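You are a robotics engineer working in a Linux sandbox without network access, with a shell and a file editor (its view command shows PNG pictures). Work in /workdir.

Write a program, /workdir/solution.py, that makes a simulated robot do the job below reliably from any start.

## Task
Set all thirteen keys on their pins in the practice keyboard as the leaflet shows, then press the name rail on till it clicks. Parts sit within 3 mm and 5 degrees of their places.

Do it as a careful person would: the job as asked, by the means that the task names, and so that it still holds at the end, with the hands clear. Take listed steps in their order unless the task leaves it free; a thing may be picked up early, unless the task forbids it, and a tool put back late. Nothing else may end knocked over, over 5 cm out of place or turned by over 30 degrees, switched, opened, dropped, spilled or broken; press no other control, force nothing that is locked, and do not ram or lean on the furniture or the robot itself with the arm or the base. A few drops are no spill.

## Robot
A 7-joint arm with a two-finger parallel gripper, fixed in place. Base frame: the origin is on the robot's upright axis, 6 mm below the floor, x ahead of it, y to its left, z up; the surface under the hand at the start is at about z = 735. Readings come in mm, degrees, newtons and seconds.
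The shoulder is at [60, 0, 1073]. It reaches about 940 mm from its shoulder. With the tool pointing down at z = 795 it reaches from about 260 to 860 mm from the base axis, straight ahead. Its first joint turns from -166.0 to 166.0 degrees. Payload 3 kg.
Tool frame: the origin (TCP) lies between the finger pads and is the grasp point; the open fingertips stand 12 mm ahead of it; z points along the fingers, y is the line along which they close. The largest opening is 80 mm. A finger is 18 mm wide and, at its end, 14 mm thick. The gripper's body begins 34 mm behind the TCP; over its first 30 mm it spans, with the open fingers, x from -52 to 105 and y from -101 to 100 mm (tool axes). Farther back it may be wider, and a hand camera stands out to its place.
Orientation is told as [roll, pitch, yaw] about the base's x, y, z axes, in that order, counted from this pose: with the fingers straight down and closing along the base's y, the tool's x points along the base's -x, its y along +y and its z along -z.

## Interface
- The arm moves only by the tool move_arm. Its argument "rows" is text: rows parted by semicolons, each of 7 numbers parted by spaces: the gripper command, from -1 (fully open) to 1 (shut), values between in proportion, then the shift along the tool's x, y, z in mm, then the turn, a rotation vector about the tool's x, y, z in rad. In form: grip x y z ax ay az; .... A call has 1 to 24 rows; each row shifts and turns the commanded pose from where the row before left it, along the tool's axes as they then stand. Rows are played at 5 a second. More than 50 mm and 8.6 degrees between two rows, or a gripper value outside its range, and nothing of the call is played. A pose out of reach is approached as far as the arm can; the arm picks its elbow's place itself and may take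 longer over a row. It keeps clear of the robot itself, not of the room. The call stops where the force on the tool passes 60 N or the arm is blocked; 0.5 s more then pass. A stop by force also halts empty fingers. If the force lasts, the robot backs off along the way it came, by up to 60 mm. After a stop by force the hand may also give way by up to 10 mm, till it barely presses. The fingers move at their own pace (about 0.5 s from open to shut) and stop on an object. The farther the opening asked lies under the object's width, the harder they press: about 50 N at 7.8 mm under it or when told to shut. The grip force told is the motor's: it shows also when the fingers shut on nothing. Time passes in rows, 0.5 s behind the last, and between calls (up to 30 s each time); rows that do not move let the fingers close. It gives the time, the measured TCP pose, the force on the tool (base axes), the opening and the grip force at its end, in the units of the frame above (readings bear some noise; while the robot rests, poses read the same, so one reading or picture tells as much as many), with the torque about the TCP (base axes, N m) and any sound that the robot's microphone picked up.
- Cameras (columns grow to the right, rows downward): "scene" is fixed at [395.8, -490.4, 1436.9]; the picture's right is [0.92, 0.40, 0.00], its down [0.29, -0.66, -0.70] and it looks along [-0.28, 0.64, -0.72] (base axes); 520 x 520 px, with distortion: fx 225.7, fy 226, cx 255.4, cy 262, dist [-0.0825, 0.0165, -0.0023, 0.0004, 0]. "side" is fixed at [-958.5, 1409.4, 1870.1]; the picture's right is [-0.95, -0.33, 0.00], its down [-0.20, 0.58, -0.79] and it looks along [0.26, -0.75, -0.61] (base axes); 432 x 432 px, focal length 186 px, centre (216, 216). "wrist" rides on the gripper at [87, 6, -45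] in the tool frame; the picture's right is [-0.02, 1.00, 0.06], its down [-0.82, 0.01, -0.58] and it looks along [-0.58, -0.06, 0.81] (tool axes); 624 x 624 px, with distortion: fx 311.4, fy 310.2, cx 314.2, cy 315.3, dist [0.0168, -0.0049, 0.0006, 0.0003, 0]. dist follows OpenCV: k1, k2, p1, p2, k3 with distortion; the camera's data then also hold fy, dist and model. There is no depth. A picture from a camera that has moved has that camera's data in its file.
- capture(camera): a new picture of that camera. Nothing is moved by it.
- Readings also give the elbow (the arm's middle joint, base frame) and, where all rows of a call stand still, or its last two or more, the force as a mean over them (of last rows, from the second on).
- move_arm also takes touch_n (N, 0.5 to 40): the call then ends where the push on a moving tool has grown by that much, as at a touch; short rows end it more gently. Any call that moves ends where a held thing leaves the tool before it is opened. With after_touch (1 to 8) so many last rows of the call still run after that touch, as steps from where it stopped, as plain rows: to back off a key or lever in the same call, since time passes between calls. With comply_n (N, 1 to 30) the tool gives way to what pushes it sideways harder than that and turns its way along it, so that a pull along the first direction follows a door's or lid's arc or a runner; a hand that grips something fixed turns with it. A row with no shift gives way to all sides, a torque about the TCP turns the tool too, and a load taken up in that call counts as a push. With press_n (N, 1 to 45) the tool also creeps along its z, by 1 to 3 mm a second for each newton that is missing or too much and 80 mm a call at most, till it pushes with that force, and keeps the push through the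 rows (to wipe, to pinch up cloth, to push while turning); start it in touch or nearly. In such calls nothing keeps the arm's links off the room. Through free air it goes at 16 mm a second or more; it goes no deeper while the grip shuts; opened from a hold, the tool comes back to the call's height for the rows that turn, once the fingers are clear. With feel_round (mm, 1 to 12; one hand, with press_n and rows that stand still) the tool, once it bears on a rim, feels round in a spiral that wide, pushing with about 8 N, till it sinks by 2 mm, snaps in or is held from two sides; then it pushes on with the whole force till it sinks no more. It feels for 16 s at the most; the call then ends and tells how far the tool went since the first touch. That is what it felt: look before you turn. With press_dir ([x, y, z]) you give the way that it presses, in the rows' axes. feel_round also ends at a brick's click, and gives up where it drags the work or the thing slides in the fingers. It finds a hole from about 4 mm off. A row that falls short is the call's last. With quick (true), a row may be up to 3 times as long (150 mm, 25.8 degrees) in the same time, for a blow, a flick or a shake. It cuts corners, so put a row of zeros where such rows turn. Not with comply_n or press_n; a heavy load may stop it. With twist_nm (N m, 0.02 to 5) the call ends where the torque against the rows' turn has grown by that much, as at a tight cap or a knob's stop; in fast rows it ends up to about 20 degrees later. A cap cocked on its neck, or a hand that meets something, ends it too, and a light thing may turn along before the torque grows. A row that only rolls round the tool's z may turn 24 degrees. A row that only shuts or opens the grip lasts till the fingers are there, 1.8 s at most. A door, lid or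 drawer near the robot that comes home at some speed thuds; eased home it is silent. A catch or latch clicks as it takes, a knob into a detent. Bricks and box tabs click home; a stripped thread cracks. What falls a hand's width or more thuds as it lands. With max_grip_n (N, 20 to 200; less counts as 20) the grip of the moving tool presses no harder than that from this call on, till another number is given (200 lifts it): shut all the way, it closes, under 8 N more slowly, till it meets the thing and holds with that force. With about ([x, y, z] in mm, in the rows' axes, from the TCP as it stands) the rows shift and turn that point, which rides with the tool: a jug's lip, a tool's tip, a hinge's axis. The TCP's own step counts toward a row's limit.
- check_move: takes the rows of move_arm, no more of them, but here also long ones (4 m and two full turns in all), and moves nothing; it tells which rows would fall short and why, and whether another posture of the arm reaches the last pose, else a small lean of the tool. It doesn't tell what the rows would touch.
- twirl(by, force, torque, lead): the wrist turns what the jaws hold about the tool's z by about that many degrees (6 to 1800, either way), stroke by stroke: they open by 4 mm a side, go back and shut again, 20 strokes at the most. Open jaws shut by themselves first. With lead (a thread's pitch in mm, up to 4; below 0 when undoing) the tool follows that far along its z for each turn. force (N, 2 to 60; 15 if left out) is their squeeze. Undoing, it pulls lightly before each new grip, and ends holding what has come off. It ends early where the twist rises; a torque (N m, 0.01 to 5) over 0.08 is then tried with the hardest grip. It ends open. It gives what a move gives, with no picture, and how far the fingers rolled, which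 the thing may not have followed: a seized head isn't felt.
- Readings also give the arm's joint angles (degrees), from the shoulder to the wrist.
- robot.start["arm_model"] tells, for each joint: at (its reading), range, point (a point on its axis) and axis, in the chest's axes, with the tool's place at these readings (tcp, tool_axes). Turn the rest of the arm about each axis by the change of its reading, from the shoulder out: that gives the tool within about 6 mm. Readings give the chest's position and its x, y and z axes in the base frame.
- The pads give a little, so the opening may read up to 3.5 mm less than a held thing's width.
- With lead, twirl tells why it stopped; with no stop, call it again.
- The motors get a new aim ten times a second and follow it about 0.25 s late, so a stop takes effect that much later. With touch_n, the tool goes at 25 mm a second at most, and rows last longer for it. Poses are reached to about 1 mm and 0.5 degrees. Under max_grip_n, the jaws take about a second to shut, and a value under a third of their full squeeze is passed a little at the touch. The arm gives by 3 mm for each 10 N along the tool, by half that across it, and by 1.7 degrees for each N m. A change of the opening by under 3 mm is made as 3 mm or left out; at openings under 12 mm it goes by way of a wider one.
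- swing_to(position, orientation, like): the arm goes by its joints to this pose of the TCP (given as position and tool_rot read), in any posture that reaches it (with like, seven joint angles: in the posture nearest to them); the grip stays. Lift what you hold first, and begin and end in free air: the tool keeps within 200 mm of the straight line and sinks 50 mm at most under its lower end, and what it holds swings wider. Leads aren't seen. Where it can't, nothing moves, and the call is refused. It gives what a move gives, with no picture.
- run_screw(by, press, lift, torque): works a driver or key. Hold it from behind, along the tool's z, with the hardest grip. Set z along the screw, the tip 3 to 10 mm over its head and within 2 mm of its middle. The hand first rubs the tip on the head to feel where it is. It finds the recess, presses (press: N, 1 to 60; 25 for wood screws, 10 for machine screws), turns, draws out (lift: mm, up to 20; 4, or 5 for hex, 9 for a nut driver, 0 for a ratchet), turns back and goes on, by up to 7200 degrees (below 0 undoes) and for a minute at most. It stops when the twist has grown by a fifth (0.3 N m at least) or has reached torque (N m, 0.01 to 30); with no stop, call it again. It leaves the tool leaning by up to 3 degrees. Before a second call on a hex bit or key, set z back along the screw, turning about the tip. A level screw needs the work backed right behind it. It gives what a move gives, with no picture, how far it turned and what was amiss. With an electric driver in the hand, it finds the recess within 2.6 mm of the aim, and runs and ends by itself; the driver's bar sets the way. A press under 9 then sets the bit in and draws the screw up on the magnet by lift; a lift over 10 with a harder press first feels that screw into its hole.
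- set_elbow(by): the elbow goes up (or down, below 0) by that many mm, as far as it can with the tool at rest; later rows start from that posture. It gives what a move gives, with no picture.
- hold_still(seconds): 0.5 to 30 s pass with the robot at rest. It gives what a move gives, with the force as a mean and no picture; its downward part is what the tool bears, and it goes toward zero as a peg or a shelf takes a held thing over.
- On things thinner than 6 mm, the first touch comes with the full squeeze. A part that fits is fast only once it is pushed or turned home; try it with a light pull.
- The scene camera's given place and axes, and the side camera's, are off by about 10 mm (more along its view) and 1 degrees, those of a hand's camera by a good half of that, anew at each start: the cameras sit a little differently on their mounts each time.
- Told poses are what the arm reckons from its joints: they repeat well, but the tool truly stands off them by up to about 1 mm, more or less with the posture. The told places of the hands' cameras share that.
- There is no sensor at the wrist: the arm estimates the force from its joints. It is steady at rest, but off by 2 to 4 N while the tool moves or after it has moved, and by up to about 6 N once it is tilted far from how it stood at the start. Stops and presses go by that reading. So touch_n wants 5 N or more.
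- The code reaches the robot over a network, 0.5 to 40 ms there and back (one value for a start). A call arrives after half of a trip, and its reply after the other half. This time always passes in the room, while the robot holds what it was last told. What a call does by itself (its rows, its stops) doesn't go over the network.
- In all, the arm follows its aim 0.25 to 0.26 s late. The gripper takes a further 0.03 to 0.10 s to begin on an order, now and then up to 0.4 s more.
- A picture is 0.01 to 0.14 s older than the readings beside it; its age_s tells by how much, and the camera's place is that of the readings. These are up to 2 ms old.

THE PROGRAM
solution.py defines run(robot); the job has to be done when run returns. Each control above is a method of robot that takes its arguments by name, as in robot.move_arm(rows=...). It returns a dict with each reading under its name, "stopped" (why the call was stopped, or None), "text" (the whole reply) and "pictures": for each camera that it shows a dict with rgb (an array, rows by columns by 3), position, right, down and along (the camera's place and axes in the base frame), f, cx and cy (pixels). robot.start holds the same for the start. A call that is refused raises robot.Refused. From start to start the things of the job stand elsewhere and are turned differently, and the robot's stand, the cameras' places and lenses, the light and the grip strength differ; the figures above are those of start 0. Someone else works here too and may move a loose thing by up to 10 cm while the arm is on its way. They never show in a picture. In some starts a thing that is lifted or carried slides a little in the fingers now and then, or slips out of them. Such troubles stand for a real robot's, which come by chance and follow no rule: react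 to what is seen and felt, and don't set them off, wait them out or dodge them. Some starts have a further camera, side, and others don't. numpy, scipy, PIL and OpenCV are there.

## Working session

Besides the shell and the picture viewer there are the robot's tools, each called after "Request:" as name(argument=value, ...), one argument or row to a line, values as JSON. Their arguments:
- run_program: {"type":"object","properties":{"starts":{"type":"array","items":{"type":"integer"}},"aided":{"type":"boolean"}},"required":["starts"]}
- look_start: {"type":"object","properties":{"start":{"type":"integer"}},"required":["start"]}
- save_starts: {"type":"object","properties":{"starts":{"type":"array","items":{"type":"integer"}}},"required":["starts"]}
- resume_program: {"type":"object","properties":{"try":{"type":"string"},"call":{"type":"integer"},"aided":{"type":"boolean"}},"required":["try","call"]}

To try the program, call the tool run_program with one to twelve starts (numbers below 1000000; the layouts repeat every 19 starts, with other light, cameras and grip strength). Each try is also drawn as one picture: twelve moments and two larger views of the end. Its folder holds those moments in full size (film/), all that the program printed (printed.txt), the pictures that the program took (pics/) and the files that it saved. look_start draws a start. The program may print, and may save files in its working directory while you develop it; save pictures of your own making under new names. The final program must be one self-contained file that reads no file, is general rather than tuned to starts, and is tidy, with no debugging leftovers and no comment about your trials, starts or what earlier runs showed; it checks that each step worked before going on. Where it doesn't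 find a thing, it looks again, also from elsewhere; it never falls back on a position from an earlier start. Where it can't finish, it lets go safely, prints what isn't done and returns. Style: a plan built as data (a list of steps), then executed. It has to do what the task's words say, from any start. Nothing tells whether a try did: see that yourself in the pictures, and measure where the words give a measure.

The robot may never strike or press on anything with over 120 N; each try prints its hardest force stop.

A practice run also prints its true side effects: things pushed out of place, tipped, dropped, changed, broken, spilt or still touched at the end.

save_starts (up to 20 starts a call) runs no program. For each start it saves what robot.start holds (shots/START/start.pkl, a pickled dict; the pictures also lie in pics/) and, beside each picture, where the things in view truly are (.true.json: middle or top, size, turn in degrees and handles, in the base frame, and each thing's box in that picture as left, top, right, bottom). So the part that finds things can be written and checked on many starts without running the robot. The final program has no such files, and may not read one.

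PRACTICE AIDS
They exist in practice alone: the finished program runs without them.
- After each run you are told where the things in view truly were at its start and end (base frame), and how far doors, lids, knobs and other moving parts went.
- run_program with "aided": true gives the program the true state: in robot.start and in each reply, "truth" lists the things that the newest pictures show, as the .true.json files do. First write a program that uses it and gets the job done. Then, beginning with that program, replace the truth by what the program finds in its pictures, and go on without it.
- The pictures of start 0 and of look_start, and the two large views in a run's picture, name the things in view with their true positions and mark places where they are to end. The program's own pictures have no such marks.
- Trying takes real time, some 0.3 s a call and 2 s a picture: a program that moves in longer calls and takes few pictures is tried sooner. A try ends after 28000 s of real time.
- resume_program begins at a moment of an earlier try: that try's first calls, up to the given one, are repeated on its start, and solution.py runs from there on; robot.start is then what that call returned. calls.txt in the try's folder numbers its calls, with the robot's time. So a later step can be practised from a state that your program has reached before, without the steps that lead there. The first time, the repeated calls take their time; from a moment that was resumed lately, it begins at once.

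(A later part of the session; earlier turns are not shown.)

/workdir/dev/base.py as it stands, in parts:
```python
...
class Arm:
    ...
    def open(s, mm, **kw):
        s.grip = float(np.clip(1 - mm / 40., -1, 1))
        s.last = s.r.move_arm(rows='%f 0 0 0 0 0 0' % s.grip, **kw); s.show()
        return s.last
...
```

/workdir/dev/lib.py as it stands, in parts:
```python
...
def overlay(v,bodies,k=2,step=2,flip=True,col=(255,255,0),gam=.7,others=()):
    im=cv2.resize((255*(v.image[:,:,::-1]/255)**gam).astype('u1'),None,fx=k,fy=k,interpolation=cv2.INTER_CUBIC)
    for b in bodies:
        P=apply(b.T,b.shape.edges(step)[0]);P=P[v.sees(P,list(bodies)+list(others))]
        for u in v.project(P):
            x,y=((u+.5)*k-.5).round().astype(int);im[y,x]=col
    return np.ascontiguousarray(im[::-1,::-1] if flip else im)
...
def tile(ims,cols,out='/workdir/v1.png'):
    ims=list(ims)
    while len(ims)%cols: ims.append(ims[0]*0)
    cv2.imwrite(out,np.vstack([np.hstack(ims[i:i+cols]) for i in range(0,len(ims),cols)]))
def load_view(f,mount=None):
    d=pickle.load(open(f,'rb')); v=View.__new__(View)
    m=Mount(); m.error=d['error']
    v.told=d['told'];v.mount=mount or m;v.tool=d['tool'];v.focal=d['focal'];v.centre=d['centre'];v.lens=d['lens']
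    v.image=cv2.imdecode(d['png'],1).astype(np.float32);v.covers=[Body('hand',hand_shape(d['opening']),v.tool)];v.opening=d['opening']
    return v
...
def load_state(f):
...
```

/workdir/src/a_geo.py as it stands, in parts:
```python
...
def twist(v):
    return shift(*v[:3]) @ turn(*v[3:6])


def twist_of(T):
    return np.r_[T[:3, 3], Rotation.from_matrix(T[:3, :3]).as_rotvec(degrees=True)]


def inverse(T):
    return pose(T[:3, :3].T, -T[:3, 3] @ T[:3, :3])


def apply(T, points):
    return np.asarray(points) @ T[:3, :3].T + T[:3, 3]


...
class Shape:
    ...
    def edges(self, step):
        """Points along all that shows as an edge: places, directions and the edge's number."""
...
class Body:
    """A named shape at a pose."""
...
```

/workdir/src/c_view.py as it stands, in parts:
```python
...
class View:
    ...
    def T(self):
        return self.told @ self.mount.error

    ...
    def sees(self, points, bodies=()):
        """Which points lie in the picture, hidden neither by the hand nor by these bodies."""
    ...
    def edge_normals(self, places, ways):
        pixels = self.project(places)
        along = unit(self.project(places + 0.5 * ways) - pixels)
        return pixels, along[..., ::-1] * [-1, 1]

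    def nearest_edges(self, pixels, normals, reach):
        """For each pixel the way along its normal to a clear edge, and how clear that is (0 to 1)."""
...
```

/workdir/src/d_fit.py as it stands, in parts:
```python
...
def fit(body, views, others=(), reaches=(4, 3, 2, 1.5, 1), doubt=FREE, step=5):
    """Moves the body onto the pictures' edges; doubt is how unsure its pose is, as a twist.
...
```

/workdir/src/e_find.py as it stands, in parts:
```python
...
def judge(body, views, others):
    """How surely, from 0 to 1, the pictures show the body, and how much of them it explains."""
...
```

```bash
cd /workdir && cat src/j_plan.py; cat dev/lib.py dev/dbg.py dev/dbg2.py dev/resume.py dev/log.sh dev/build.sh
```

```text
# ---------------------------------------------------------------- planning grips

# Seated keys leave no room for the fingers, so a key is held by its top and falls the last bit.
KEY_DEPTH, RAIL_DEPTH = 5.5, 13.0
MARGIN = 1.5

Grip = collections.namedtuple("Grip", "T width depth cost")  # T is the tool's pose on the part
Move = collections.namedtuple("Move", "part grip tool opening goal")


def upper_roll(part):
    """The roll, from the part's top, to the long face that lies uppermost."""
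    return max((0, 90, 180, -90), key=lambda roll: (part.T @ turn(y=roll))[2, 2])


def stands(part):
    return abs(part.T[2, 1]) > 0.8


def grip_on(shape, roll, y, depth, pitch, side, cost):
    """A grip over one long face, with the camera towards the head (side 1) or the tail (-1).

    Gives None where the pads would meet a step of the part.
    """
    boxes = (shape.corners @ turn(y=roll)[:3, :3]).reshape(-1, 8, 3)
    low, high, sections = boxes.min(1), boxes.max(1), []
    for end in (y - 11 - abs(pitch) / 10, y + 11 + abs(pitch) / 10):
        here = (low[:, 1] < end) & (end <= high[:, 1])
        if not here.any():
            return None
        top = high[here, 2].max()
        here &= high[:, 2] > top - depth
        sections.append((low[here, 0].min(), high[here, 0].max(), top))
    if not np.allclose(*sections):
        return None
    left, right, top = sections[0]
    height = top - depth + FINGERTIP * np.cos(np.radians(pitch)) + 9 * abs(np.sin(np.radians(pitch)))
    T = turn(y=roll) @ shift((left + right) / 2, y, height) @ turn(x=pitch) @ turn(z=90 * side)
    return Grip(T @ POINTING_DOWN, right - left, depth, cost)


def grips_along(part, depths, best):
    """Grips all along the part; the first depth and the place best are the preferred ones."""
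    return [grip_on(part.shape, upper_roll(part), y, depth, pitch, side,
                    abs(y - best) / 20 + 0.15 * abs(pitch) + (1 - side) + 2 * depths.index(depth))
            for y, depth, pitch, side in itertools.product(
                range(-100, 101, 10), depths, (0, 15, -15, 30, -30), (1, -1))]


def grips_at_ends(part, roll, ends):
    """Slanted grips, with which a part can both lie and stand on its other end."""
    return [grip_on(part.shape, roll, end * (part.shape.most[1] - 22), depth, -end * pitch, end,
                    (part.name != "rail") * 2 * (1 - end) + abs(pitch - 45) / 10 + (20 - depth) / 4)
            for end, depth, pitch in itertools.product(ends, (18, 15, 12, 9), (45, 35))]


def backed_off(tool, distance):
    """The tool, drawn back as nearly upwards as its fingers allow."""
    return pose(place=distance * unit(UP - tool[2, 1] * tool[:3, 1])) @ tool


class Planner:
    """Chooses where to take hold of a part and where to put it."""

    def __init__(self, arm, bench):
        self.arm, self.bench = arm, bench
        self.camera = tuple(np.round(bench.eye.told[:3, 3]))

    def hand(self, tool, opening=80):
        return Body("hand", hand_shape(round(opening, 1), self.camera), tool)

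    def clearance(self, tool, opening, obstacles):
        """How near the hand comes to the obstacles."""
        hand = self.hand(tool, opening)
        corners, nearest = hand.corners, 100.0
        for body in obstacles:
            points = apply(body.T, np.r_[body.shape.corners, body.shape.edges(4)[0]])
            points = points[(np.linalg.norm(points - tool[:3, 3], axis=1) < 190)
                            & (points[:, 2] > corners[:, 2].min() - 5)]
            if len(points):
                nearest = min(nearest, hand.distance(points).min(), body.distance(corners).min())
        return nearest

    def overhang(self, tool):
        """A cost for reaching out over the back of the board, where the leaflet stands."""
        corners = apply(inverse(self.bench.layout), self.hand(tool).corners)
        return max((corners[:, 1] - 0.15 * corners[:, 2]).max() - 160, 0) / 8

    def travel_height(self, goal, held=None):
        """A height for the tool at which it clears everything on its way; held is in the tool's frame."""
        corners = np.concatenate([body.corners for body in (self.hand(np.eye(4)), held) if body])
        return self.bench.ceiling + 30 - min((corners @ T[2, :3]).min() for T in (self.arm.aim, goal))

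    def takes(self, part, grips, obstacles):
        """The grips that the hand can get at, best first, as moves without a goal."""
        face = part.T @ turn(y=upper_roll(part))
        lean = 0 if stands(part) else np.degrees(np.arctan2(face[2, 0], face[2, 2]))
        ways = ([(1, 4.5), (1, 2.5)] if abs(lean) < 5
                else [(0, 4.5), (0, 2.5), (0.5, 4.5), (0.5, 8), (1, 4.5), (1, 8), (1, 12)])
        floor = part.corners[:, 2].min() + MARGIN
        grips = sorted(filter(None, grips), key=lambda grip: grip.cost + self.overhang(part.T @ grip.T))
        for grip in grips:
            if self.clearance(part.T @ grip.T, grip.width + 4, [part]) < MARGIN:
                continue
            for righted, gap in ways:
                tool, opening = part.T @ turn(y=righted * lean) @ grip.T, grip.width + 2 * gap
                if (self.hand(tool, opening).corners[:, 2].min() > floor
                        and self.arm.reaches(tool, backed_off(tool, 50))
                        and all(self.clearance(backed_off(tool, distance), opening, [part, *obstacles]) > MARGIN
                                for distance in (0, 12, 30))):
                    yield Move(part, grip, tool, opening, None)
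                    break

    def move(self, part, grips, goals, suits=lambda placed: True, obstacles=None):
        """The first of the grips and goals that go together, or None."""
        obstacles = self.bench.others(part) if obstacles is None else obstacles
        suited = functools.lru_cache(None)(lambda number: bool(suits(part.at(goals[number]))))
        for take in itertools.islice(self.takes(part, grips, obstacles), 30):
            for number, goal in enumerate(goals):
                tool = goal @ take.grip.T
                if (self.clearance(tool, take.grip.width + 8, obstacles) > MARGIN and self.overhang(tool) < 5
                        and self.hand(tool).corners[:, 2].min() > self.bench.level + MARGIN
                        and self.arm.reaches(tool, raised(tool, 90)) and suited(number)):
                    return take._replace(goal=goal)
        return None

    def seating(self, part, place, obstacles=None):
        """A move that takes the part straight to just above its seat, or None."""
        if stands(part) or upper_roll(part) != 0:
            return None
        seat = self.bench.seat(place)
        if place == "rail":
            grips, goals = grips_along(part, [RAIL_DEPTH, 8], 0), [seat, seat @ turn(z=180)]
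        else:
            grips = grips_along(part, [KEY_DEPTH], -40)
            goals = [raised(seat, KEY_DEPTH + MARGIN + 0.2 + extra) for extra in (0, 1, 2, 3)]
        grips = [grip for grip in grips if grip and grip.T[1, 3] < 65]
        return self.move(part, grips, goals, obstacles=obstacles)

    def spots(self, part, room_at, lying, headings):
        """Poses for the part on bare board, turned from this way of lying; the handiest first."""
        rest, options = -part.at(lying).corners[:, 2].min(), []
        for x, y, angle in itertools.product(range(-420, 421, 20), range(-220, 41, 20), headings):
            T = self.bench.layout @ shift(x, y, rest) @ turn(z=angle) @ lying
            room = room_at(part.at(T).core(5)).min()
            if room > 14:
                radius = np.hypot(*(T[:2, 3] - self.arm.shoulder[:2]))
                options.append((abs(radius - 530) / 40 - min(room, 70) / 12 + abs(angle) / 90
                                + np.linalg.norm(T[:3, 3] - part.place) / 300, x, y, angle, T))
        chosen = []
        for _, x, y, angle, T in sorted(options, key=lambda option: option[0]):
            if len(chosen) < 60 and all(angle != a or np.hypot(x - u, y - v) > 50 for u, v, a, _ in chosen):
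                chosen.append((x, y, angle, T))
        return [T for *_, T in chosen]

    def laying(self, part, place, room_at, obstacles=None):
        """A move that lays the part flat on bare board, if may be where it can be seated from."""
        obstacles = self.bench.others(part) if obstacles is None else obstacles
        if stands(part):
            roll, grips = 0, grips_at_ends(part, 0, [np.sign(part.T[2, 1])])
        else:
            roll, grips = upper_roll(part), grips_along(part, [14, 9, KEY_DEPTH], 0)
        goals = self.spots(part, room_at, turn(y=roll), range(-150, 181, 30))
        return self.move(part, grips, goals, obstacles=obstacles,
                         suits=lambda laid: roll != 0 or place is None or self.seating(laid, place, obstacles))

    def standing(self, part, place, room_at):
        """A move that stands the part on end, from where it can be laid down top up."""
        for end in (1, -1):
            goals = self.spots(part, room_at, turn(x=90 * end), range(-150, 181, 30))
            move = self.move(part, grips_at_ends(part, upper_roll(part), [end]), goals,
                             lambda stood: self.laying(stood, place, room_at, self.bench.others(part)))
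            if move and self.overhang(move.tool) < 5:
                return move
        return None

    def clearing(self, part, room_at):
        """A move that takes away a neighbour which keeps the hand from the part."""
        for other in sorted(self.bench.loose, key=lambda other: other.distance(part.core()).min()):
            if other is not part and other.distance(part.core()).min() < 60:
                move = self.laying(other, None, room_at)
                if move:
                    return move
        return None

    def preparing(self, part, place):
        """A move that brings a part which cannot be seated as it lies nearer to that."""
        room_at = self.bench.bare_board()
        on_its_side = place and not stands(part) and upper_roll(part) != 0
        move = (on_its_side and self.standing(part, place, room_at)
                or self.laying(part, place, room_at) or self.clearing(part, room_at))
        if not move:
            raise Setback(f"no way to take hold of {part.name}")
        return move
import pickle,sys,glob,time,json
sys.path.insert(0,'/workdir/dev')
for f in sorted(glob.glob('/workdir/src/*.py')): exec(compile(open(f).read(),f,'exec'))
from survey2 import truth
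np.set_printoptions(suppress=True,precision=2,linewidth=170)
def overlay(v,bodies,k=2,step=2,flip=True,col=(255,255,0),gam=.7,others=()):
    im=cv2.resize((255*(v.image[:,:,::-1]/255)**gam).astype('u1'),None,fx=k,fy=k,interpolation=cv2.INTER_CUBIC)
    for b in bodies:
        P=apply(b.T,b.shape.edges(step)[0]);P=P[v.sees(P,list(bodies)+list(others))]
        for u in v.project(P):
            x,y=((u+.5)*k-.5).round().astype(int);im[y,x]=col
    return np.ascontiguousarray(im[::-1,::-1] if flip else im)
def tool_of(d): return pose(Rotation.from_euler('xyz',d['tool_rot'],degrees=True).as_matrix(),d['position'])@POINTING_DOWN
def tile(ims,cols,out='/workdir/v1.png'):
    ims=list(ims)
    while len(ims)%cols: ims.append(ims[0]*0)
    cv2.imwrite(out,np.vstack([np.hstack(ims[i:i+cols]) for i in range(0,len(ims),cols)]))
def load_view(f,mount=None):
    d=pickle.load(open(f,'rb')); v=View.__new__(View)
    m=Mount(); m.error=d['error']
    v.told=d['told'];v.mount=mount or m;v.tool=d['tool'];v.focal=d['focal'];v.centre=d['centre'];v.lens=d['lens']
    v.image=cv2.imdecode(d['png'],1).astype(np.float32);v.covers=[Body('hand',hand_shape(d['opening']),v.tool)];v.opening=d['opening']
    return v
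def load_run(r):
    F,s,err,told=pickle.load(open(r+'/cal.pkl','rb')); m=Mount(); m.error=err
    return F,s,[load_view(f,m) for f in sorted(glob.glob(r+'/v*.pkl'))]
NAMES={'red':'C','orange':'D','yellow':'E','green':'F','teal':'G','blue':'A','purple':'B','wide':'high C','sharp':'sharp','name':'rail'}
def true_bodies(th,s):
    sh=part_shapes(s);out=[]
    for x in th:
        n=NAMES.get(x['name'].split()[0])
        if n:
            b=Body(n,sh[n],shift(*x['centre'])@turn(z=x['yaw']-(90 if n=='rail' else 0)));b.tilt=x['tilt'];out.append(b)
    return out
class FakeRobot:
    class Refused(Exception): pass
def load_state(f):
    d=pickle.load(open(f,'rb'))
    arm=Arm.__new__(Arm);arm.model=d['model'];arm.chest=d['chest'];arm.shoulder=arm.chest+arm.model['point'][0];arm.aim=d['aim'];arm.asked=d['asked']
    eye=Eye.__new__(Eye);eye.arm=arm;eye.mount=Mount();eye.mount.error=d['error'];eye.told=d['told']
    b=Bench.__new__(Bench);b.eye=eye;b.scale=d['scale'];b.frame=Body('frame',frame_shape(b.scale),d['frame']);b.layout=d['layout'];b.level=d['level'];b.grey=d['grey'];b.shapes=part_shapes(b.scale)
    b.loose=[];b.name_costs={}
    for n,T,c in d['loose']:
        p=Body(n,b.shapes[n],T);b.loose.append(p);b.name_costs[p]=c
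    b.fitted={k:Body(n,b.shapes[n],T) for k,(n,T) in d['fitted'].items()}
    return arm,b,d['place']


import pickle, time
_n = [0]
_shoot = Eye.shoot
def shoot(self):
    v = _shoot(self)
    pickle.dump(dict(told=v.told, focal=v.focal, centre=v.centre, lens=v.lens, png=cv2.imencode('.png', v.image.astype('u1'))[1], tool=v.tool, opening=self.arm.opening, error=self.mount.error, time=self.arm.state['time']), open('v%03d.pkl' % _n[0], 'wb'))
    v.number = _n[0]; print('   [view %d]' % _n[0]); _n[0] += 1
    return v
Eye.shoot = shoot
_play = Arm.play
_known = {'stopped', 'text', 'time', 'position', 'tool_rot', 'force', 'torque', 'opening', 'gripper_force', 'joint angles', 'elbow', "joints allow a turn about the tool's z of", 'chest position', 'chest axes', 'truth', 'pictures', 'mean force'}
def play(self, poses, rest=0, **o):
    poses = list(poses); goal = poses[-1] if poses else self.aim
    r = _play(self, poses, rest, **o); l = self.state
    print('      . t%.1f n%d' % (l['time'], len(poses)), o or '', l['position'], 'err', twist_of(inverse(goal) @ self.pose).round(1).tolist(), 'F', l['force'], 'op', l['opening'], l['gripper_force'], 'J', [int(j) for j in l['joint angles']], l['stopped'] or '', {k: v for k, v in l.items() if k not in _known} or '')
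    return r
Arm.play = play
np.set_printoptions(suppress=True, precision=2, linewidth=170)

def _wrap(cls, name, show):
    f = getattr(cls, name)
    def g(self, *a, **k):
        t = time.time(); r = f(self, *a, **k); x = show(self, r, *a, **k)
        if x is not None: print(name, *x, '(%.1fs)' % (time.time() - t))
        return r
    setattr(cls, name, g)
def _tw(T): return twist_of(T).round(1).tolist()
def _cal(self, r, eye):
    pickle.dump((self.frame.T, self.scale, eye.mount.error, eye.told), open('cal.pkl', 'wb'))
    return 'mount', _tw(eye.mount.error), 'frame', _tw(self.frame.T), round(self.scale, 4), 'grey', round(self.grey)
_wrap(Bench, '__init__', _cal)
_wrap(Bench, 'take_stock', lambda s, r, v: ('missing', s.missing(), [(p.name, [int(x) for x in twist_of(inverse(s.layout) @ p.T)]) for p in s.loose]))
_wrap(Job, 'measure_held', lambda s, r, v: (twist_of(s.move.grip.T @ s.held.T), 'sure %.2f' % judge(r, [v], ())[0]))
_tf = Bench.track_frame
def track_frame(self, view, held=()):
    T = self.frame.T; sh = fit(self.frame, [view], self.keyboard[1:] + list(held), (3, 2, 1.5, 1, 0.7, 0.7), ON_THE_BOARD)[1]
    r = _tf(self, view, held); print('track_frame', r, twist_of(inverse(T) @ self.frame.T), 'share %.2f' % sh); return r
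Bench.track_frame = track_frame
_tr = Bench.track
def track(self, part, views):
    T = part.T; r = _tr(self, part, views); print('track', part.name, r, twist_of(inverse(T) @ part.T), 'sure %.2f' % judge(part, views, self.others(part))[0]); return r
Bench.track = track
_pick = Job.pick
def pick(self, m):
    print('PICK', m.part.name, 'grip', _tw(m.grip.T), 'w %.1f d %.1f cost %.1f op %.1f' % (m.grip.width, m.grip.depth, m.grip.cost, m.opening), 'polar', self.arm.to_polar(m.tool).round(), 'goal', _tw(inverse(self.bench.layout) @ m.goal))
    return _pick(self, m)
Job.pick = pick
_adv = Job.advance
def advance(self, place):
    b = self.bench
    print('ADVANCE', place, 'call', self.arm.robot.count, 'view', _n[0])
    pickle.dump(dict(frame=b.frame.T, layout=b.layout, scale=b.scale, level=b.level, grey=b.grey, loose=[(p.name, p.T, b.name_costs.get(p)) for p in b.loose], fitted={k: (p.name, p.T) for k, p in b.fitted.items()}, error=self.eye.mount.error, told=self.eye.told, place=place, aim=self.arm.aim, asked=self.arm.asked, model=self.arm.model, chest=self.arm.chest), open('s%04d.pkl' % self.arm.robot.count, 'wb'))
    return _adv(self, place)
Job.advance = advance
_wrap(Planner, 'preparing', lambda *a: ())
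_se = Arm.straighten_elbow
def straighten_elbow(self):
    j = self.state['joint angles']; _se(self)
    if self.state['joint angles'] != j: print('      swing', j, self.state['joint angles'])
Arm.straighten_elbow = straighten_elbow
class _Robot:
    def __init__(self, r): self.r, self.count, self.start, self.Refused = r, 0, r.start, r.Refused
    def __getattr__(self, k):
        def f(**a):
            self.count += 1
            return getattr(self.r, k)(**a)
        return f
_run = run
def run(robot):
    t = time.time()
    try: _run(_Robot(robot))
    except Exception:
        import traceback; print('CRASH', traceback.format_exc())
    print('END real %.0f' % (time.time() - t)); print('\n' * 3000)
# resume.py runs/NNN_startS CALL [extra files]: builds a solution.py that goes on from that saved state
import sys,base64,subprocess
d=base64.b64encode(open('%s/s%04d.pkl'%(sys.argv[1],int(sys.argv[2])),'rb').read()).decode()
open('/tmp/res.py','w').write('''
import base64
_d = pickle.loads(base64.b64decode("%s"))
def measure(self):
    d = _d; self.eye.mount.error = d['error']; self.arm.aim = d['aim']; self.arm.asked = d['asked']; self.arm.robot.count = %d
    b = Bench.__new__(Bench); b.eye = self.eye; b.scale = d['scale']; b.frame = Body('frame', frame_shape(b.scale), d['frame']); b.layout = d['layout']; b.level = d['level']; b.grey = d['grey']; b.shapes = part_shapes(b.scale)
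    b.loose = []; b.name_costs = {}
    for n, T, c in d['loose']:
        p = Body(n, b.shapes[n], T); b.loose.append(p); b.name_costs[p] = c
    b.fitted = {k: Body(n, b.shapes[n], T) for k, (n, T) in d['fitted'].items()}
    self.bench = b; self.planner = Planner(self.arm, b)
Job.measure = measure
def _ei(self, arm): self.arm, self.mount, self.told = arm, Mount(), _d['told']
Eye.__init__ = _ei
_ri = _Robot.__init__
def _ri2(self, r):
    _ri(self, r); self.start = dict(r.start)
    if 'position' not in self.start: self.start = dict(r.hold_still(seconds=0.5))
    self.start['arm_model'] = _d['model']
_Robot.__init__ = _ri2
PLAN[1:] = PLAN[[s[1:] for s in PLAN].index((_d['place'],)):]
'''%(d,int(sys.argv[2])+1))
subprocess.run(['/workdir/dev/build.sh','dev/dbg.py','dev/dbg2.py','/tmp/res.py']+sys.argv[3:])
#!/bin/bash
for r in "$@"; do echo "== $r"; grep -E '^(ADV|PICK|insert|inspect|prep|CRASH|END|Stopp|[A-G]( sharp)?:|high C:|rail:)' $r/printed.txt | cut -c1-190; done
#!/bin/bash
# build.sh [extra files]: concatenates the sources into solution.py
cd /workdir; cat src/*.py "$@" > solution.py; python3 -c "import ast;ast.parse(open('solution.py').read())"
```

```bash
cd /workdir && grep -v '^$' runs/012_start1/printed.txt | cut -c1-230 | head -120; ls runs/012_start1
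```

```text
ADVANCE C sharp call 244 view 0
PICK sharp grip [0.0, -40.0, 22.2, -127.3, 127.3, 0.0] w 9.8 d 5.5 cost 0.0 op 18.8 polar [ 92. 729. 770. -51.  -0.  -0.] goal [-67.2, 27.7, 51.2, 0.0, 0.0, -0.1]
      . t391.4 n11  [37.6, 728.3, 865.4] err [-0.7, -0.8, -0.4, 0.2, 0.1, 0.1] F [-0.1, 0.7, -0.3] op 80.0 0.1 J [122, 55, -42, 79, 39, 60, 32]  
      . t394.8 n0  [36.7, 727.9, 865.0] err [0.5, -0.3, 0.1, 0.2, 0.2, -0.1] F [1.3, -0.3, 0.4] op 80.0 0.1 J [91, 45, 0, 81, -1, 53, 51]  
      swing [122.0, 55.1, -42.4, 79.2, 39.0, 60.7, 32.0] [91.2, 45.6, 0.9, 81.1, -1.1, 53.5, 51.6]
      . t395.7 n1  [36.6, 728.9, 864.9] err [-0.3, 0.3, 0.1, -0.1, -0.1, -0.0] F [1.2, 0.1, 0.6] op 80.0 0.1 J [91, 45, 0, 81, -1, 52, 51]  
   [view 0]
track sharp True [-0.36 -0.03  0.16  0.1   0.08 -0.07] sure 0.53
      . t397.1 n0  [36.7, 728.9, 865.0] err [-0.3, 0.2, -0.1, -0.1, -0.1, -0.0] F [1.2, 0.0, 0.7] op 19.0 0.0 J [91, 45, 0, 81, -1, 52, 51]  
      . t398.2 n2  [36.6, 728.7, 791.4] err [-0.3, -0.2, 0.2, -0.0, 0.0, -0.1] F [1.1, 1.1, 0.5] op 19.0 0.0 J [91, 52, 1, 80, -1, 46, 51]  
   [view 1]
track sharp True [ 0.32 -0.36 -0.1   0.07  0.12  0.06] sure 0.58
      . t400.1 n5 {'touch_n': 7} [36.6, 728.5, 769.9] err [-0.5, 0.1, 0.0, 0.1, 0.1, -0.0] F [1.0, 1.3, -0.2] op 19.0 0.0 J [91, 55, 1, 78, -1, 45, 51]  
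      . t401.0 n0  [36.6, 728.4, 769.9] err [-0.4, -0.0, 0.0, 0.1, 0.1, -0.0] F [0.8, 1.2, -0.3] op 9.2 50.3 J [91, 55, 1, 78, -1, 45, 51]  
      . t402.1 n3  [36.4, 728.1, 800.1] err [-0.1, 0.0, -0.2, 0.1, 0.1, -0.0] F [-0.2, -0.3, -0.5] op 9.2 49.5 J [90, 51, 1, 80, -1, 47, 52]  
      . t405.2 n12  [256.9, 517.8, 873.5] err [0.0, -0.3, 0.6, 0.1, 0.2, 0.0] F [0.4, -0.2, 0.1] op 9.2 50.3 J [70, 18, -1, 126, 0, 35, 29]  
      . t406.2 n1  [256.8, 517.7, 874.3] err [0.2, -0.3, -0.2, 0.1, 0.2, 0.0] F [0.5, -0.1, -0.4] op 9.2 50.3 J [70, 18, -1, 126, 0, 35, 29]  
   [view 2]
measure_held [ 0.21 -0.82  0.04 -0.63 -0.44  0.01] sure 0.68 (1.3s)
track_frame True [-0.24  0.32 -0.25  0.    0.    0.03] share 0.80
      . t409.3 n3  [257.2, 519.2, 828.4] err [-0.2, 0.3, -0.0, -0.2, -0.2, 0.0] F [0.2, -0.5, -0.7] op 9.2 50.3 J [72, 24, -3, 126, 2, 28, 28]  
   [view 3]
measure_held [ 0.2  -0.99 -0.12 -1.03 -0.37  0.01] sure 0.67 (1.4s)
track_frame True [-0.06 -0.29 -0.06  0.    0.    0.05] share 0.81
      . t413.6 n10 {'touch_n': 6} [256.9, 518.7, 805.8] err [-0.0, 0.1, 0.3, 0.1, -0.2, 0.1] F [0.1, 0.4, 0.7] op 9.2 49.9 J [72, 27, -3, 126, 2, 25, 28]  
   [view 4]
measure_held [-0.22  4.94 -2.84 -2.51 -0.7   0.37] sure 0.49 (1.3s)
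track_frame True [ 0.25 -0.33 -0.06  0.    0.   -0.09] share 0.86
insert C sharp [-0.73  6.26  5.4  -1.25 -0.46  0.35] 7.9455586547857
      . t416.0 n0  [256.9, 518.7, 805.9] err [-0.0, 0.1, 0.2, 0.1, -0.2, 0.1] F [0.1, 0.4, 1.0] op 17.2 0.0 J [72, 27, -3, 126, 2, 25, 28]  
      . t417.1 n3  [256.9, 518.4, 851.0] err [0.2, 0.1, 0.1, 0.1, -0.2, 0.1] F [-0.4, -1.2, -1.2] op 17.2 0.1 J [72, 20, -3, 127, 1, 30, 29]  
      . t418.2 n2  [225.7, 535.9, 887.4] err [-0.3, 0.4, 0.3, 0.1, -0.1, -0.2] F [0.7, -0.9, -0.9] op 80.0 0.1 J [77, 17, -4, 125, 1, 37, 46]  
      . t419.2 n1  [225.9, 535.7, 887.3] err [-0.4, 0.2, 0.4, 0.1, -0.1, -0.2] F [0.8, -0.8, -0.9] op 80.0 0.1 J [77, 17, -4, 125, 2, 37, 46]  
   [view 5]
track_frame True [-0.03  0.47 -0.    0.    0.    0.01] share 0.79
      . t420.9 n4  [267.5, 484.7, 887.5] err [-0.2, 0.2, 0.2, -0.1, -0.3, 0.2] F [0.5, 0.1, -1.7] op 80.0 0.0 J [69, 13, -2, 132, 1, 34, 13]  
      . t421.8 n1  [267.4, 484.7, 887.5] err [-0.1, 0.3, 0.2, -0.1, -0.3, 0.3] F [0.5, 0.1, -1.7] op 80.0 0.1 J [69, 13, -2, 132, 1, 34, 13]  
   [view 6]
track_frame True [ 0.03 -0.04  0.27  0.    0.    0.03] share 0.78
inspect C sharp [-0.7   1.05 -0.69  0.51  0.55  0.56] 0.5846508718280858
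ADVANCE D sharp call 271 view 7
PICK sharp grip [0.0, -40.0, 22.2, -127.3, 127.3, 0.0] w 9.8 d 5.5 cost 0.0 op 18.8 polar [ 24. 477. 770.  17.   0.  -0.] goal [-41.2, 27.8, 51.1, 0.0, 0.0, -0.0]
      . t425.1 n9  [495.7, 194.2, 864.7] err [0.6, -0.2, 0.5, -0.2, -0.2, -0.0] F [-1.1, 0.1, 0.2] op 80.0 0.0 J [45, 10, -21, 142, 8, 28, -23]  
      . t427.1 n0  [495.9, 194.5, 865.1] err [0.0, -0.0, -0.0, -0.1, -0.1, -0.0] F [-0.1, 0.4, 0.6] op 80.0 0.0 J [24, 9, 0, 142, 0, 27, -17]  
      swing [45.9, 10.3, -21.0, 142.1, 8.4, 28.2, -23.1] [24.3, 9.6, -0.3, 142.2, 0.7, 27.9, -17.6]
      . t428.1 n1  [495.9, 194.5, 865.0] err [0.2, -0.1, 0.2, -0.2, -0.2, -0.0] F [0.0, 0.4, 0.5] op 80.0 0.1 J [24, 9, 0, 142, 0, 27, -17]  
   [view 7]
track sharp True [-0.31 -0.24 -0.07  0.1   0.24 -0.38] sure 0.50
      . t429.3 n0  [495.9, 194.6, 865.1] err [0.1, 0.0, 0.1, -0.0, -0.1, -0.1] F [1.1, 0.4, 0.3] op 19.2 0.1 J [24, 9, 0, 142, 0, 27, -17]  
      . t430.4 n2  [495.5, 194.6, 791.7] err [0.2, -0.1, -0.1, 0.0, 0.0, -0.0] F [0.3, -0.6, -0.5] op 19.2 0.0 J [24, 21, 0, 140, 0, 17, -17]  
   [view 8]
track sharp True [-0.07  0.05 -0.06  0.1   0.3   0.13] sure 0.54
      . t432.2 n5 {'touch_n': 7} [495.4, 194.4, 770.5] err [0.4, -0.2, -0.5, 0.3, 0.2, 0.1] F [0.3, -0.5, -0.2] op 19.2 0.1 J [23, 24, 0, 140, 0, 15, -17]  
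      . t433.1 n0  [495.5, 194.6, 770.3] err [0.2, -0.1, -0.3, -0.1, -0.2, 0.1] F [-0.1, -0.9, -0.1] op 9.2 50.2 J [23, 24, 0, 140, 1, 14, -17]  
      . t434.3 n3  [495.3, 194.7, 799.9] err [0.3, 0.4, 0.1, -0.1, -0.1, 0.1] F [0.9, 0.9, -0.6] op 9.2 49.8 J [23, 19, 1, 141, 1, 18, -17]  
      . t437.8 n14  [273.4, 498.2, 873.2] err [-0.4, 0.2, 0.8, 0.1, 0.2, 0.1] F [1.0, 0.7, 0.3] op 9.2 49.6 J [50, 17, 16, 128, -8, 34, 33]  
      . t439.7 n0  [273.3, 497.8, 873.3] err [0.1, -0.1, 0.3, 0.2, 0.0, 0.0] F [1.1, 0.7, 0.1] op 9.2 50.3 J [67, 16, -1, 129, 0, 34, 27]  
      swing [50.2, 17.6, 16.3, 128.8, -8.6, 34.8, 33.9] [67.8, 16.8, -1.0, 129.0, 0.4, 34.4, 27.6]
      . t440.6 n1  [273.1, 497.6, 874.1] err [0.3, -0.1, -0.1, 0.2, 0.1, 0.1] F [1.0, 0.4, -0.1] op 9.2 49.5 J [67, 16, -1, 129, 0, 34, 27]  
   [view 9]
measure_held [ 0.29 -0.32 -0.35 -0.23 -0.79  0.02] sure 0.64 (1.3s)
track_frame True [-0.08  0.1  -0.23  0.    0.    0.02] share 0.82
      . t443.7 n3  [273.9, 498.0, 829.3] err [-0.3, -0.4, -0.4, -0.0, -0.2, 0.1] F [1.2, -0.7, -1.1] op 9.2 50.4 J [66, 22, 0, 129, 1, 27, 26]  
   [view 10]
measure_held [ 0.16 -0.54  0.09 -0.26 -0.7   0.08] sure 0.65 (1.3s)
track_frame True [-0.29 -0.42 -0.04  0.    0.    0.08] share 0.81
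      . t447.9 n10 {'touch_n': 6} [273.1, 498.5, 805.6] err [-0.3, 0.3, 0.3, -0.1, -0.1, 0.1] F [1.3, -0.9, 0.1] op 9.2 50.0 J [66, 25, 0, 128, 1, 24, 26]  
   [view 11]
measure_held [  0.37  -0.77 -16.76 -18.62  -0.85   0.15] sure 0.47 (1.3s)
track_frame True [ 0.36  0.12 -0.15  0.    0.   -0.09] share 0.80
insert D sharp [ -0.35   0.05  -9.06 -18.12  -0.08   0.21] 7.508774539919431
      . t451.0 n4  [272.9, 498.0, 835.7] err [0.2, 0.0, 0.2, -0.1, -0.1, 0.1] F [0.6, 0.3, -1.3] op 9.2 50.1 J [66, 21, 0, 129, 1, 28, 26]  
      . t452.5 n3  [264.9, 491.7, 830.4] err [0.6, 0.5, 0.2, -0.1, 0.0, 0.1] F [-0.1, 0.3, -0.6] op 9.2 50.1 J [87, 21, -20, 140, -19, 3, 49]  
   [view 12]
measure_held [  0.61 -11.17 -34.46 -38.58  -0.8    0.07] sure 0.66 (1.3s)
track_frame True [ 0.01 -0.07  0.45  0.    0.   -0.06] share 0.66
D sharp: D sharp has turned in the fingers
      . t457.7 n15  [482.4, 183.6, 917.0] err [-0.2, -0.0, 0.7, -0.1, 0.0, -0.1] F [-0.1, 1.8, -0.1] op 9.2 49.7 J [124, -13, -113, 162, -24, -22, -7]  
      . t458.9 n3  [482.4, 184.0, 850.3] err [-11.0, 0.6, -12.1, -0.1, 0.0, -0.1] F [0.2, 1.6, -0.5] op 9.2 50.0 J [147, -28, -132, 160, -3, -33, -32]  {'out of reach, approached as far as the arm can': 'row 3 (row 3: joint 6 at i
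D sharp: the arm stopped: out of reach
      . t460.0 n2  [482.4, 183.1, 873.7] err [-0.9, -0.4, -0.6, -0.2, 0.0, -0.1] F [0.2, 1.1, -1.8] op 9.2 50.4 J [141, -23, -126, 161, -5, -29, -27]  
      . t460.9 n2  [482.5, 182.9, 849.5] err [-10.0, -0.3, -11.9, -0.2, 0.0, -0.1] F [-0.6, 1.5, 0.1] op 9.2 49.7 J [147, -28, -131, 160, -2, -33, -32]  {'out of reach, approached as far as the arm can': 'row 2 (row 2: joint 6 at 
D sharp: the arm stopped: out of reach
      . t462.1 n2  [481.8, 183.0, 872.7] err [0.2, -0.1, -0.1, -0.2, 0.4, 0.2] F [0.2, 0.6, 0.1] op 9.2 49.5 J [140, -23, -125, 161, -4, -28, -28]  
      . t463.0 n2  [482.4, 182.8, 850.8] err [-10.7, -0.3, -13.0, -0.3, 0.4, 0.1] F [-0.5, 0.8, 0.3] op 9.2 50.6 J [146, -28, -130, 160, -1, -32, -32]  {'out of reach, approached as far as the arm can': 'row 2 (row 2: joint 6 at i
D sharp: the arm stopped: out of reach
      . t464.1 n2  [481.4, 182.9, 871.6] err [1.2, 0.1, 0.5, 0.2, 0.0, 0.1] F [0.8, 1.7, -0.3] op 9.2 49.4 J [141, -24, -125, 162, -3, -30, -29]  
      . t465.1 n2  [481.9, 183.5, 853.7] err [-12.6, 0.6, -15.2, 0.2, -0.1, 0.1] F [-0.3, 1.3, -0.7] op 9.2 50.1 J [145, -28, -129, 160, -1, -33, -33]  {'out of reach, approached as far as the arm can': 'row 2 (row 2: joint 6 at i
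D sharp: the arm stopped: out of reach
Stopped: D sharp could not be seated. Not done: seat D sharp; seat F sharp; seat G sharp; seat A sharp; seat rail; press_rail
END real 116
calls.txt
film
film.png
pics
printed.txt
s0244.pkl
s0271.pkl
solution.py
v000.pkl
v001.pkl
v002.pkl
v003.pkl
v004.pkl
v005.pkl
v006.pkl
v007.pkl
v008.pkl
v009.pkl
v010.pkl
v011.pkl
v012.pkl
```

```bash
cd /workdir && cat > dev/t7.py <<'EOF'
exec(open('/workdir/dev/lib.py').read())
r='runs/012_start1/'
arm,b,place=load_state(r+'s0271.pkl')
g=twist([0.0, -40.0, 22.2, -127.28, 127.28, 0.0])
ims=[]
for n in (4,10,11,12):
    v=load_view(r+'v%03d.pkl'%n)
    p=Body('sharp',b.shapes['sharp'],v.tool@inverse(g))
    im=overlay(v,[p],k=2,step=4)
    ims.append(im[:,424:824])
tile(ims,4)
EOF
python3 dev/t7.py
```

```text
(no output)
```

View /workdir/v1.png

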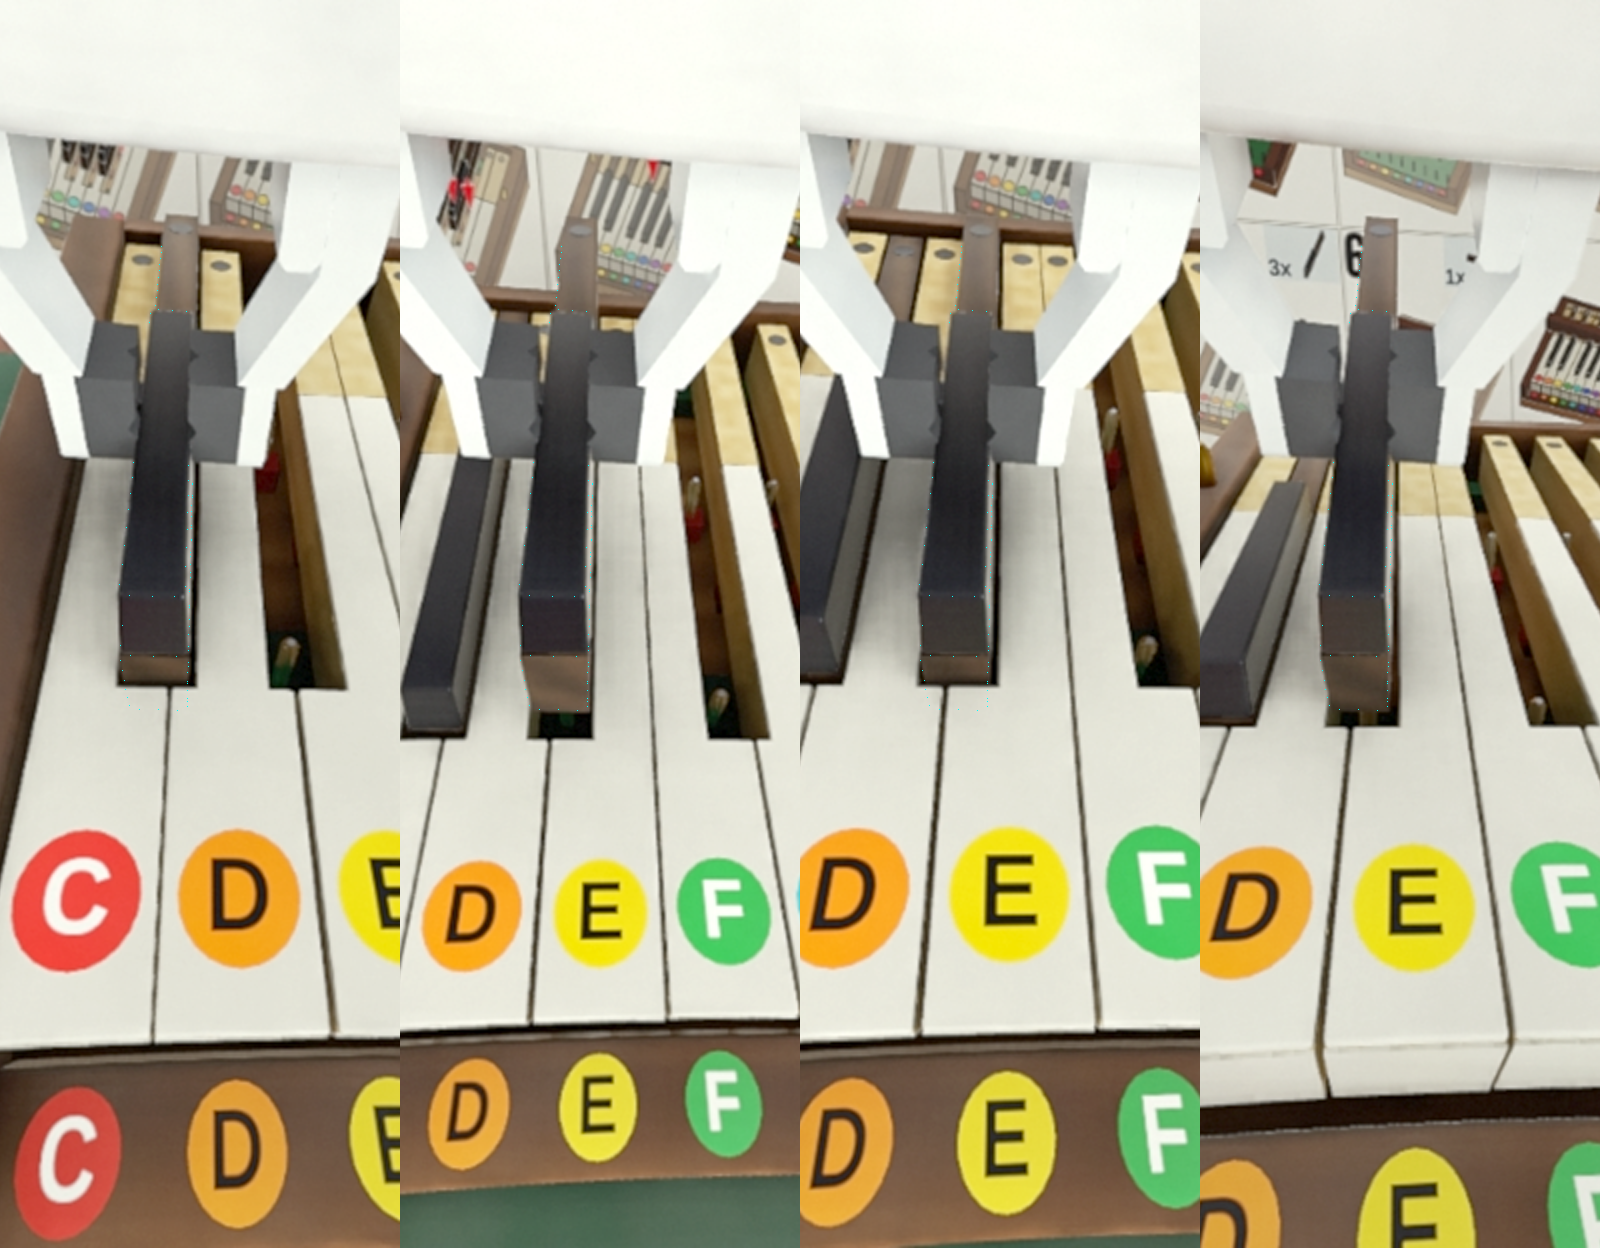

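```bash
cd /workdir && cat > dev/t7.py <<'EOF'
exec(open('/workdir/dev/lib.py').read())
r='runs/012_start1/'
arm,b,place=load_state(r+'s0271.pkl')
g=twist([0.0, -40.0, 22.2, -127.28, 127.28, 0.0])
sh=b.shapes['sharp']
pl,wa,nu=sh.edges(2)
for k in np.unique(nu): print(k,pl[nu==k].mean(0),wa[nu==k][0],(nu==k).sum())
ims=[]
for n in (2,3,4,9,10,11,12):
    v=load_view(r+'v%03d.pkl'%n)
    p=Body('sharp',sh,v.tool@inverse(g))
    oth=[k for k in b.keyboard if k.name!='sharp']
    p=fit(p,[v],oth,(1.5,1,.7,.5,.4),(1,2,1,1,.7,.5),2)[0]
    print(n,twist_of(g@inverse(v.tool)@p.T),judge(p,[v],oth))
    P=apply(p.T,pl);W=wa@p.T[:3,:3].T;s=v.sees(P,[p,*oth])
    px,nn=v.edge_normals(P,W);ga,cl=v.nearest_edges(px,nn,np.full(len(P),3.))
    print('   ',' | '.join('%d:n%d g%.1f c%.1f'%(k,(m:=s&(nu==k)).sum(),np.median(ga[m]),cl[m].mean()) for k in np.unique(nu[s])))
    if n in (2,9,10,11): ims.append(overlay(v,[p],k=5,step=1,others=oth,col=(0,0,255))[480:1830,1300:1700])
tile(ims,4)
EOF
python3 dev/t7.py
```

```text
0 [  0.   -87.49 -15.82] [1. 0. 0.] 6
1 [  0.   -87.49   4.65] [1. 0. 0.] 6
2 [  0.    87.49 -15.82] [1. 0. 0.] 6
3 [ 0.   87.49  4.65] [1. 0. 0.] 6
4 [ -5.58  -0.   -15.82] [0. 1. 0.] 88
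5 [  5.58  -0.   -15.82] [0. 1. 0.] 88
6 [-5.58 -0.    4.65] [0. 1. 0.] 88
7 [ 5.58 -0.    4.65] [0. 1. 0.] 88
8 [ -5.58 -87.49  -5.58] [0. 0. 1.] 11
9 [-5.58 87.49 -5.58] [0. 0. 1.] 11
10 [  5.58 -87.49  -5.58] [0. 0. 1.] 11
11 [ 5.58 87.49 -5.58] [0. 0. 1.] 11
12 [  0.   -83.77  15.73] [1. 0. 0.] 5
13 [ 0.   -0.28 15.73] [1. 0. 0.] 5
14 [ -4.89 -42.02  15.73] [0. 1. 0.] 42
15 [  4.89 -42.02  15.73] [0. 1. 0.] 42
16 [-0.   76.32  4.84] [-0.14  0.99  0.  ] 23
2 [ 0.22 -0.79  0.04 -0.56 -0.46  0.  ] (0.6808001300513512, 83.37323634794998)
    0:n6 g0.0 c1.0 | 1:n6 g-0.3 c0.9 | 5:n33 g0.3 c0.9 | 6:n25 g-0.1 c1.0 | 7:n21 g0.6 c0.9 | 8:n11 g-0.4 c1.0 | 10:n11 g-0.1 c1.0 | 12:n5 g1.3 c0.7 | 13:n5 g0.2 c0.8 | 14:n21 g0.0 c1.0 | 15:n17 g-0.1 c1.0
3 [ 0.22 -0.91  0.01 -0.75 -0.37 -0.02] (0.6728191221645793, 81.87423681731951)
    0:n6 g-0.1 c0.9 | 1:n6 g-0.0 c0.9 | 5:n34 g-0.0 c1.0 | 6:n26 g-0.1 c0.7 | 7:n21 g0.2 c1.0 | 8:n11 g-0.1 c1.0 | 10:n11 g0.0 c1.0 | 12:n5 g1.7 c0.6 | 13:n5 g0.2 c0.7 | 14:n22 g0.0 c1.0 | 15:n17 g-0.1 c1.0
4 [ 0.16 -0.85  0.01 -0.57 -0.52  0.06] (0.5616623172431979, 57.766772963452965)
    1:n6 g-0.2 c0.8 | 5:n31 g0.0 c1.0 | 6:n25 g-0.0 c0.9 | 7:n21 g0.2 c1.0 | 8:n6 g-0.8 c0.7 | 10:n6 g-0.0 c0.8 | 12:n5 g0.5 c0.5 | 13:n5 g0.2 c0.7 | 14:n21 g-0.0 c1.0 | 15:n17 g-0.1 c1.0
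9 [ 0.38 -0.44  0.21  0.   -0.83 -0.04] (0.6343880447052861, 74.25715281490932)
    0:n6 g0.1 c0.9 | 1:n6 g-0.9 c0.9 | 5:n33 g0.4 c0.9 | 6:n23 g-0.1 c1.0 | 7:n21 g0.9 c0.9 | 8:n11 g-0.2 c1.0 | 10:n11 g-0.1 c1.0 | 12:n5 g0.3 c0.7 | 13:n5 g1.0 c0.4 | 14:n22 g0.2 c1.0 | 15:n17 g-0.3 c1.0
10 [ 0.13 -0.68  0.05 -0.61 -0.59  0.12] (0.6365657828372191, 74.70460248105883)
    0:n6 g0.1 c1.0 | 1:n6 g-0.1 c0.9 | 5:n33 g0.0 c1.0 | 6:n25 g-0.6 c0.9 | 7:n21 g0.3 c1.0 | 8:n11 g-0.0 c1.0 | 10:n11 g-0.0 c1.0 | 12:n5 g1.6 c0.7 | 13:n5 g0.6 c0.5 | 14:n21 g0.1 c1.0 | 15:n17 g-0.3 c1.0
11 [ 0.25 -1.02 -0.29 -1.12 -0.9   0.13] (0.5497649283830451, 56.2555625981103)
    1:n6 g0.1 c0.8 | 5:n31 g0.0 c1.0 | 6:n27 g-0.0 c0.9 | 7:n21 g0.4 c1.0 | 8:n6 g-0.2 c0.8 | 10:n6 g0.0 c0.8 | 12:n5 g-1.2 c0.5 | 13:n5 g0.1 c0.5 | 14:n21 g0.1 c1.0 | 15:n17 g-0.5 c1.0
12 [ 0.26 -0.8  -0.36 -1.27 -0.83  0.1 ] (0.6191815592092363, 71.81892006915822)
    0:n6 g-0.1 c0.8 | 1:n6 g1.0 c0.6 | 5:n34 g0.0 c1.0 | 6:n27 g-0.0 c0.9 | 7:n21 g0.3 c1.0 | 8:n11 g-0.1 c1.0 | 10:n11 g0.3 c1.0 | 12:n5 g-0.5 c0.5 | 13:n5 g0.2 c0.5 | 14:n21 g0.1 c1.0 | 15:n17 g-0.6 c1.0
```

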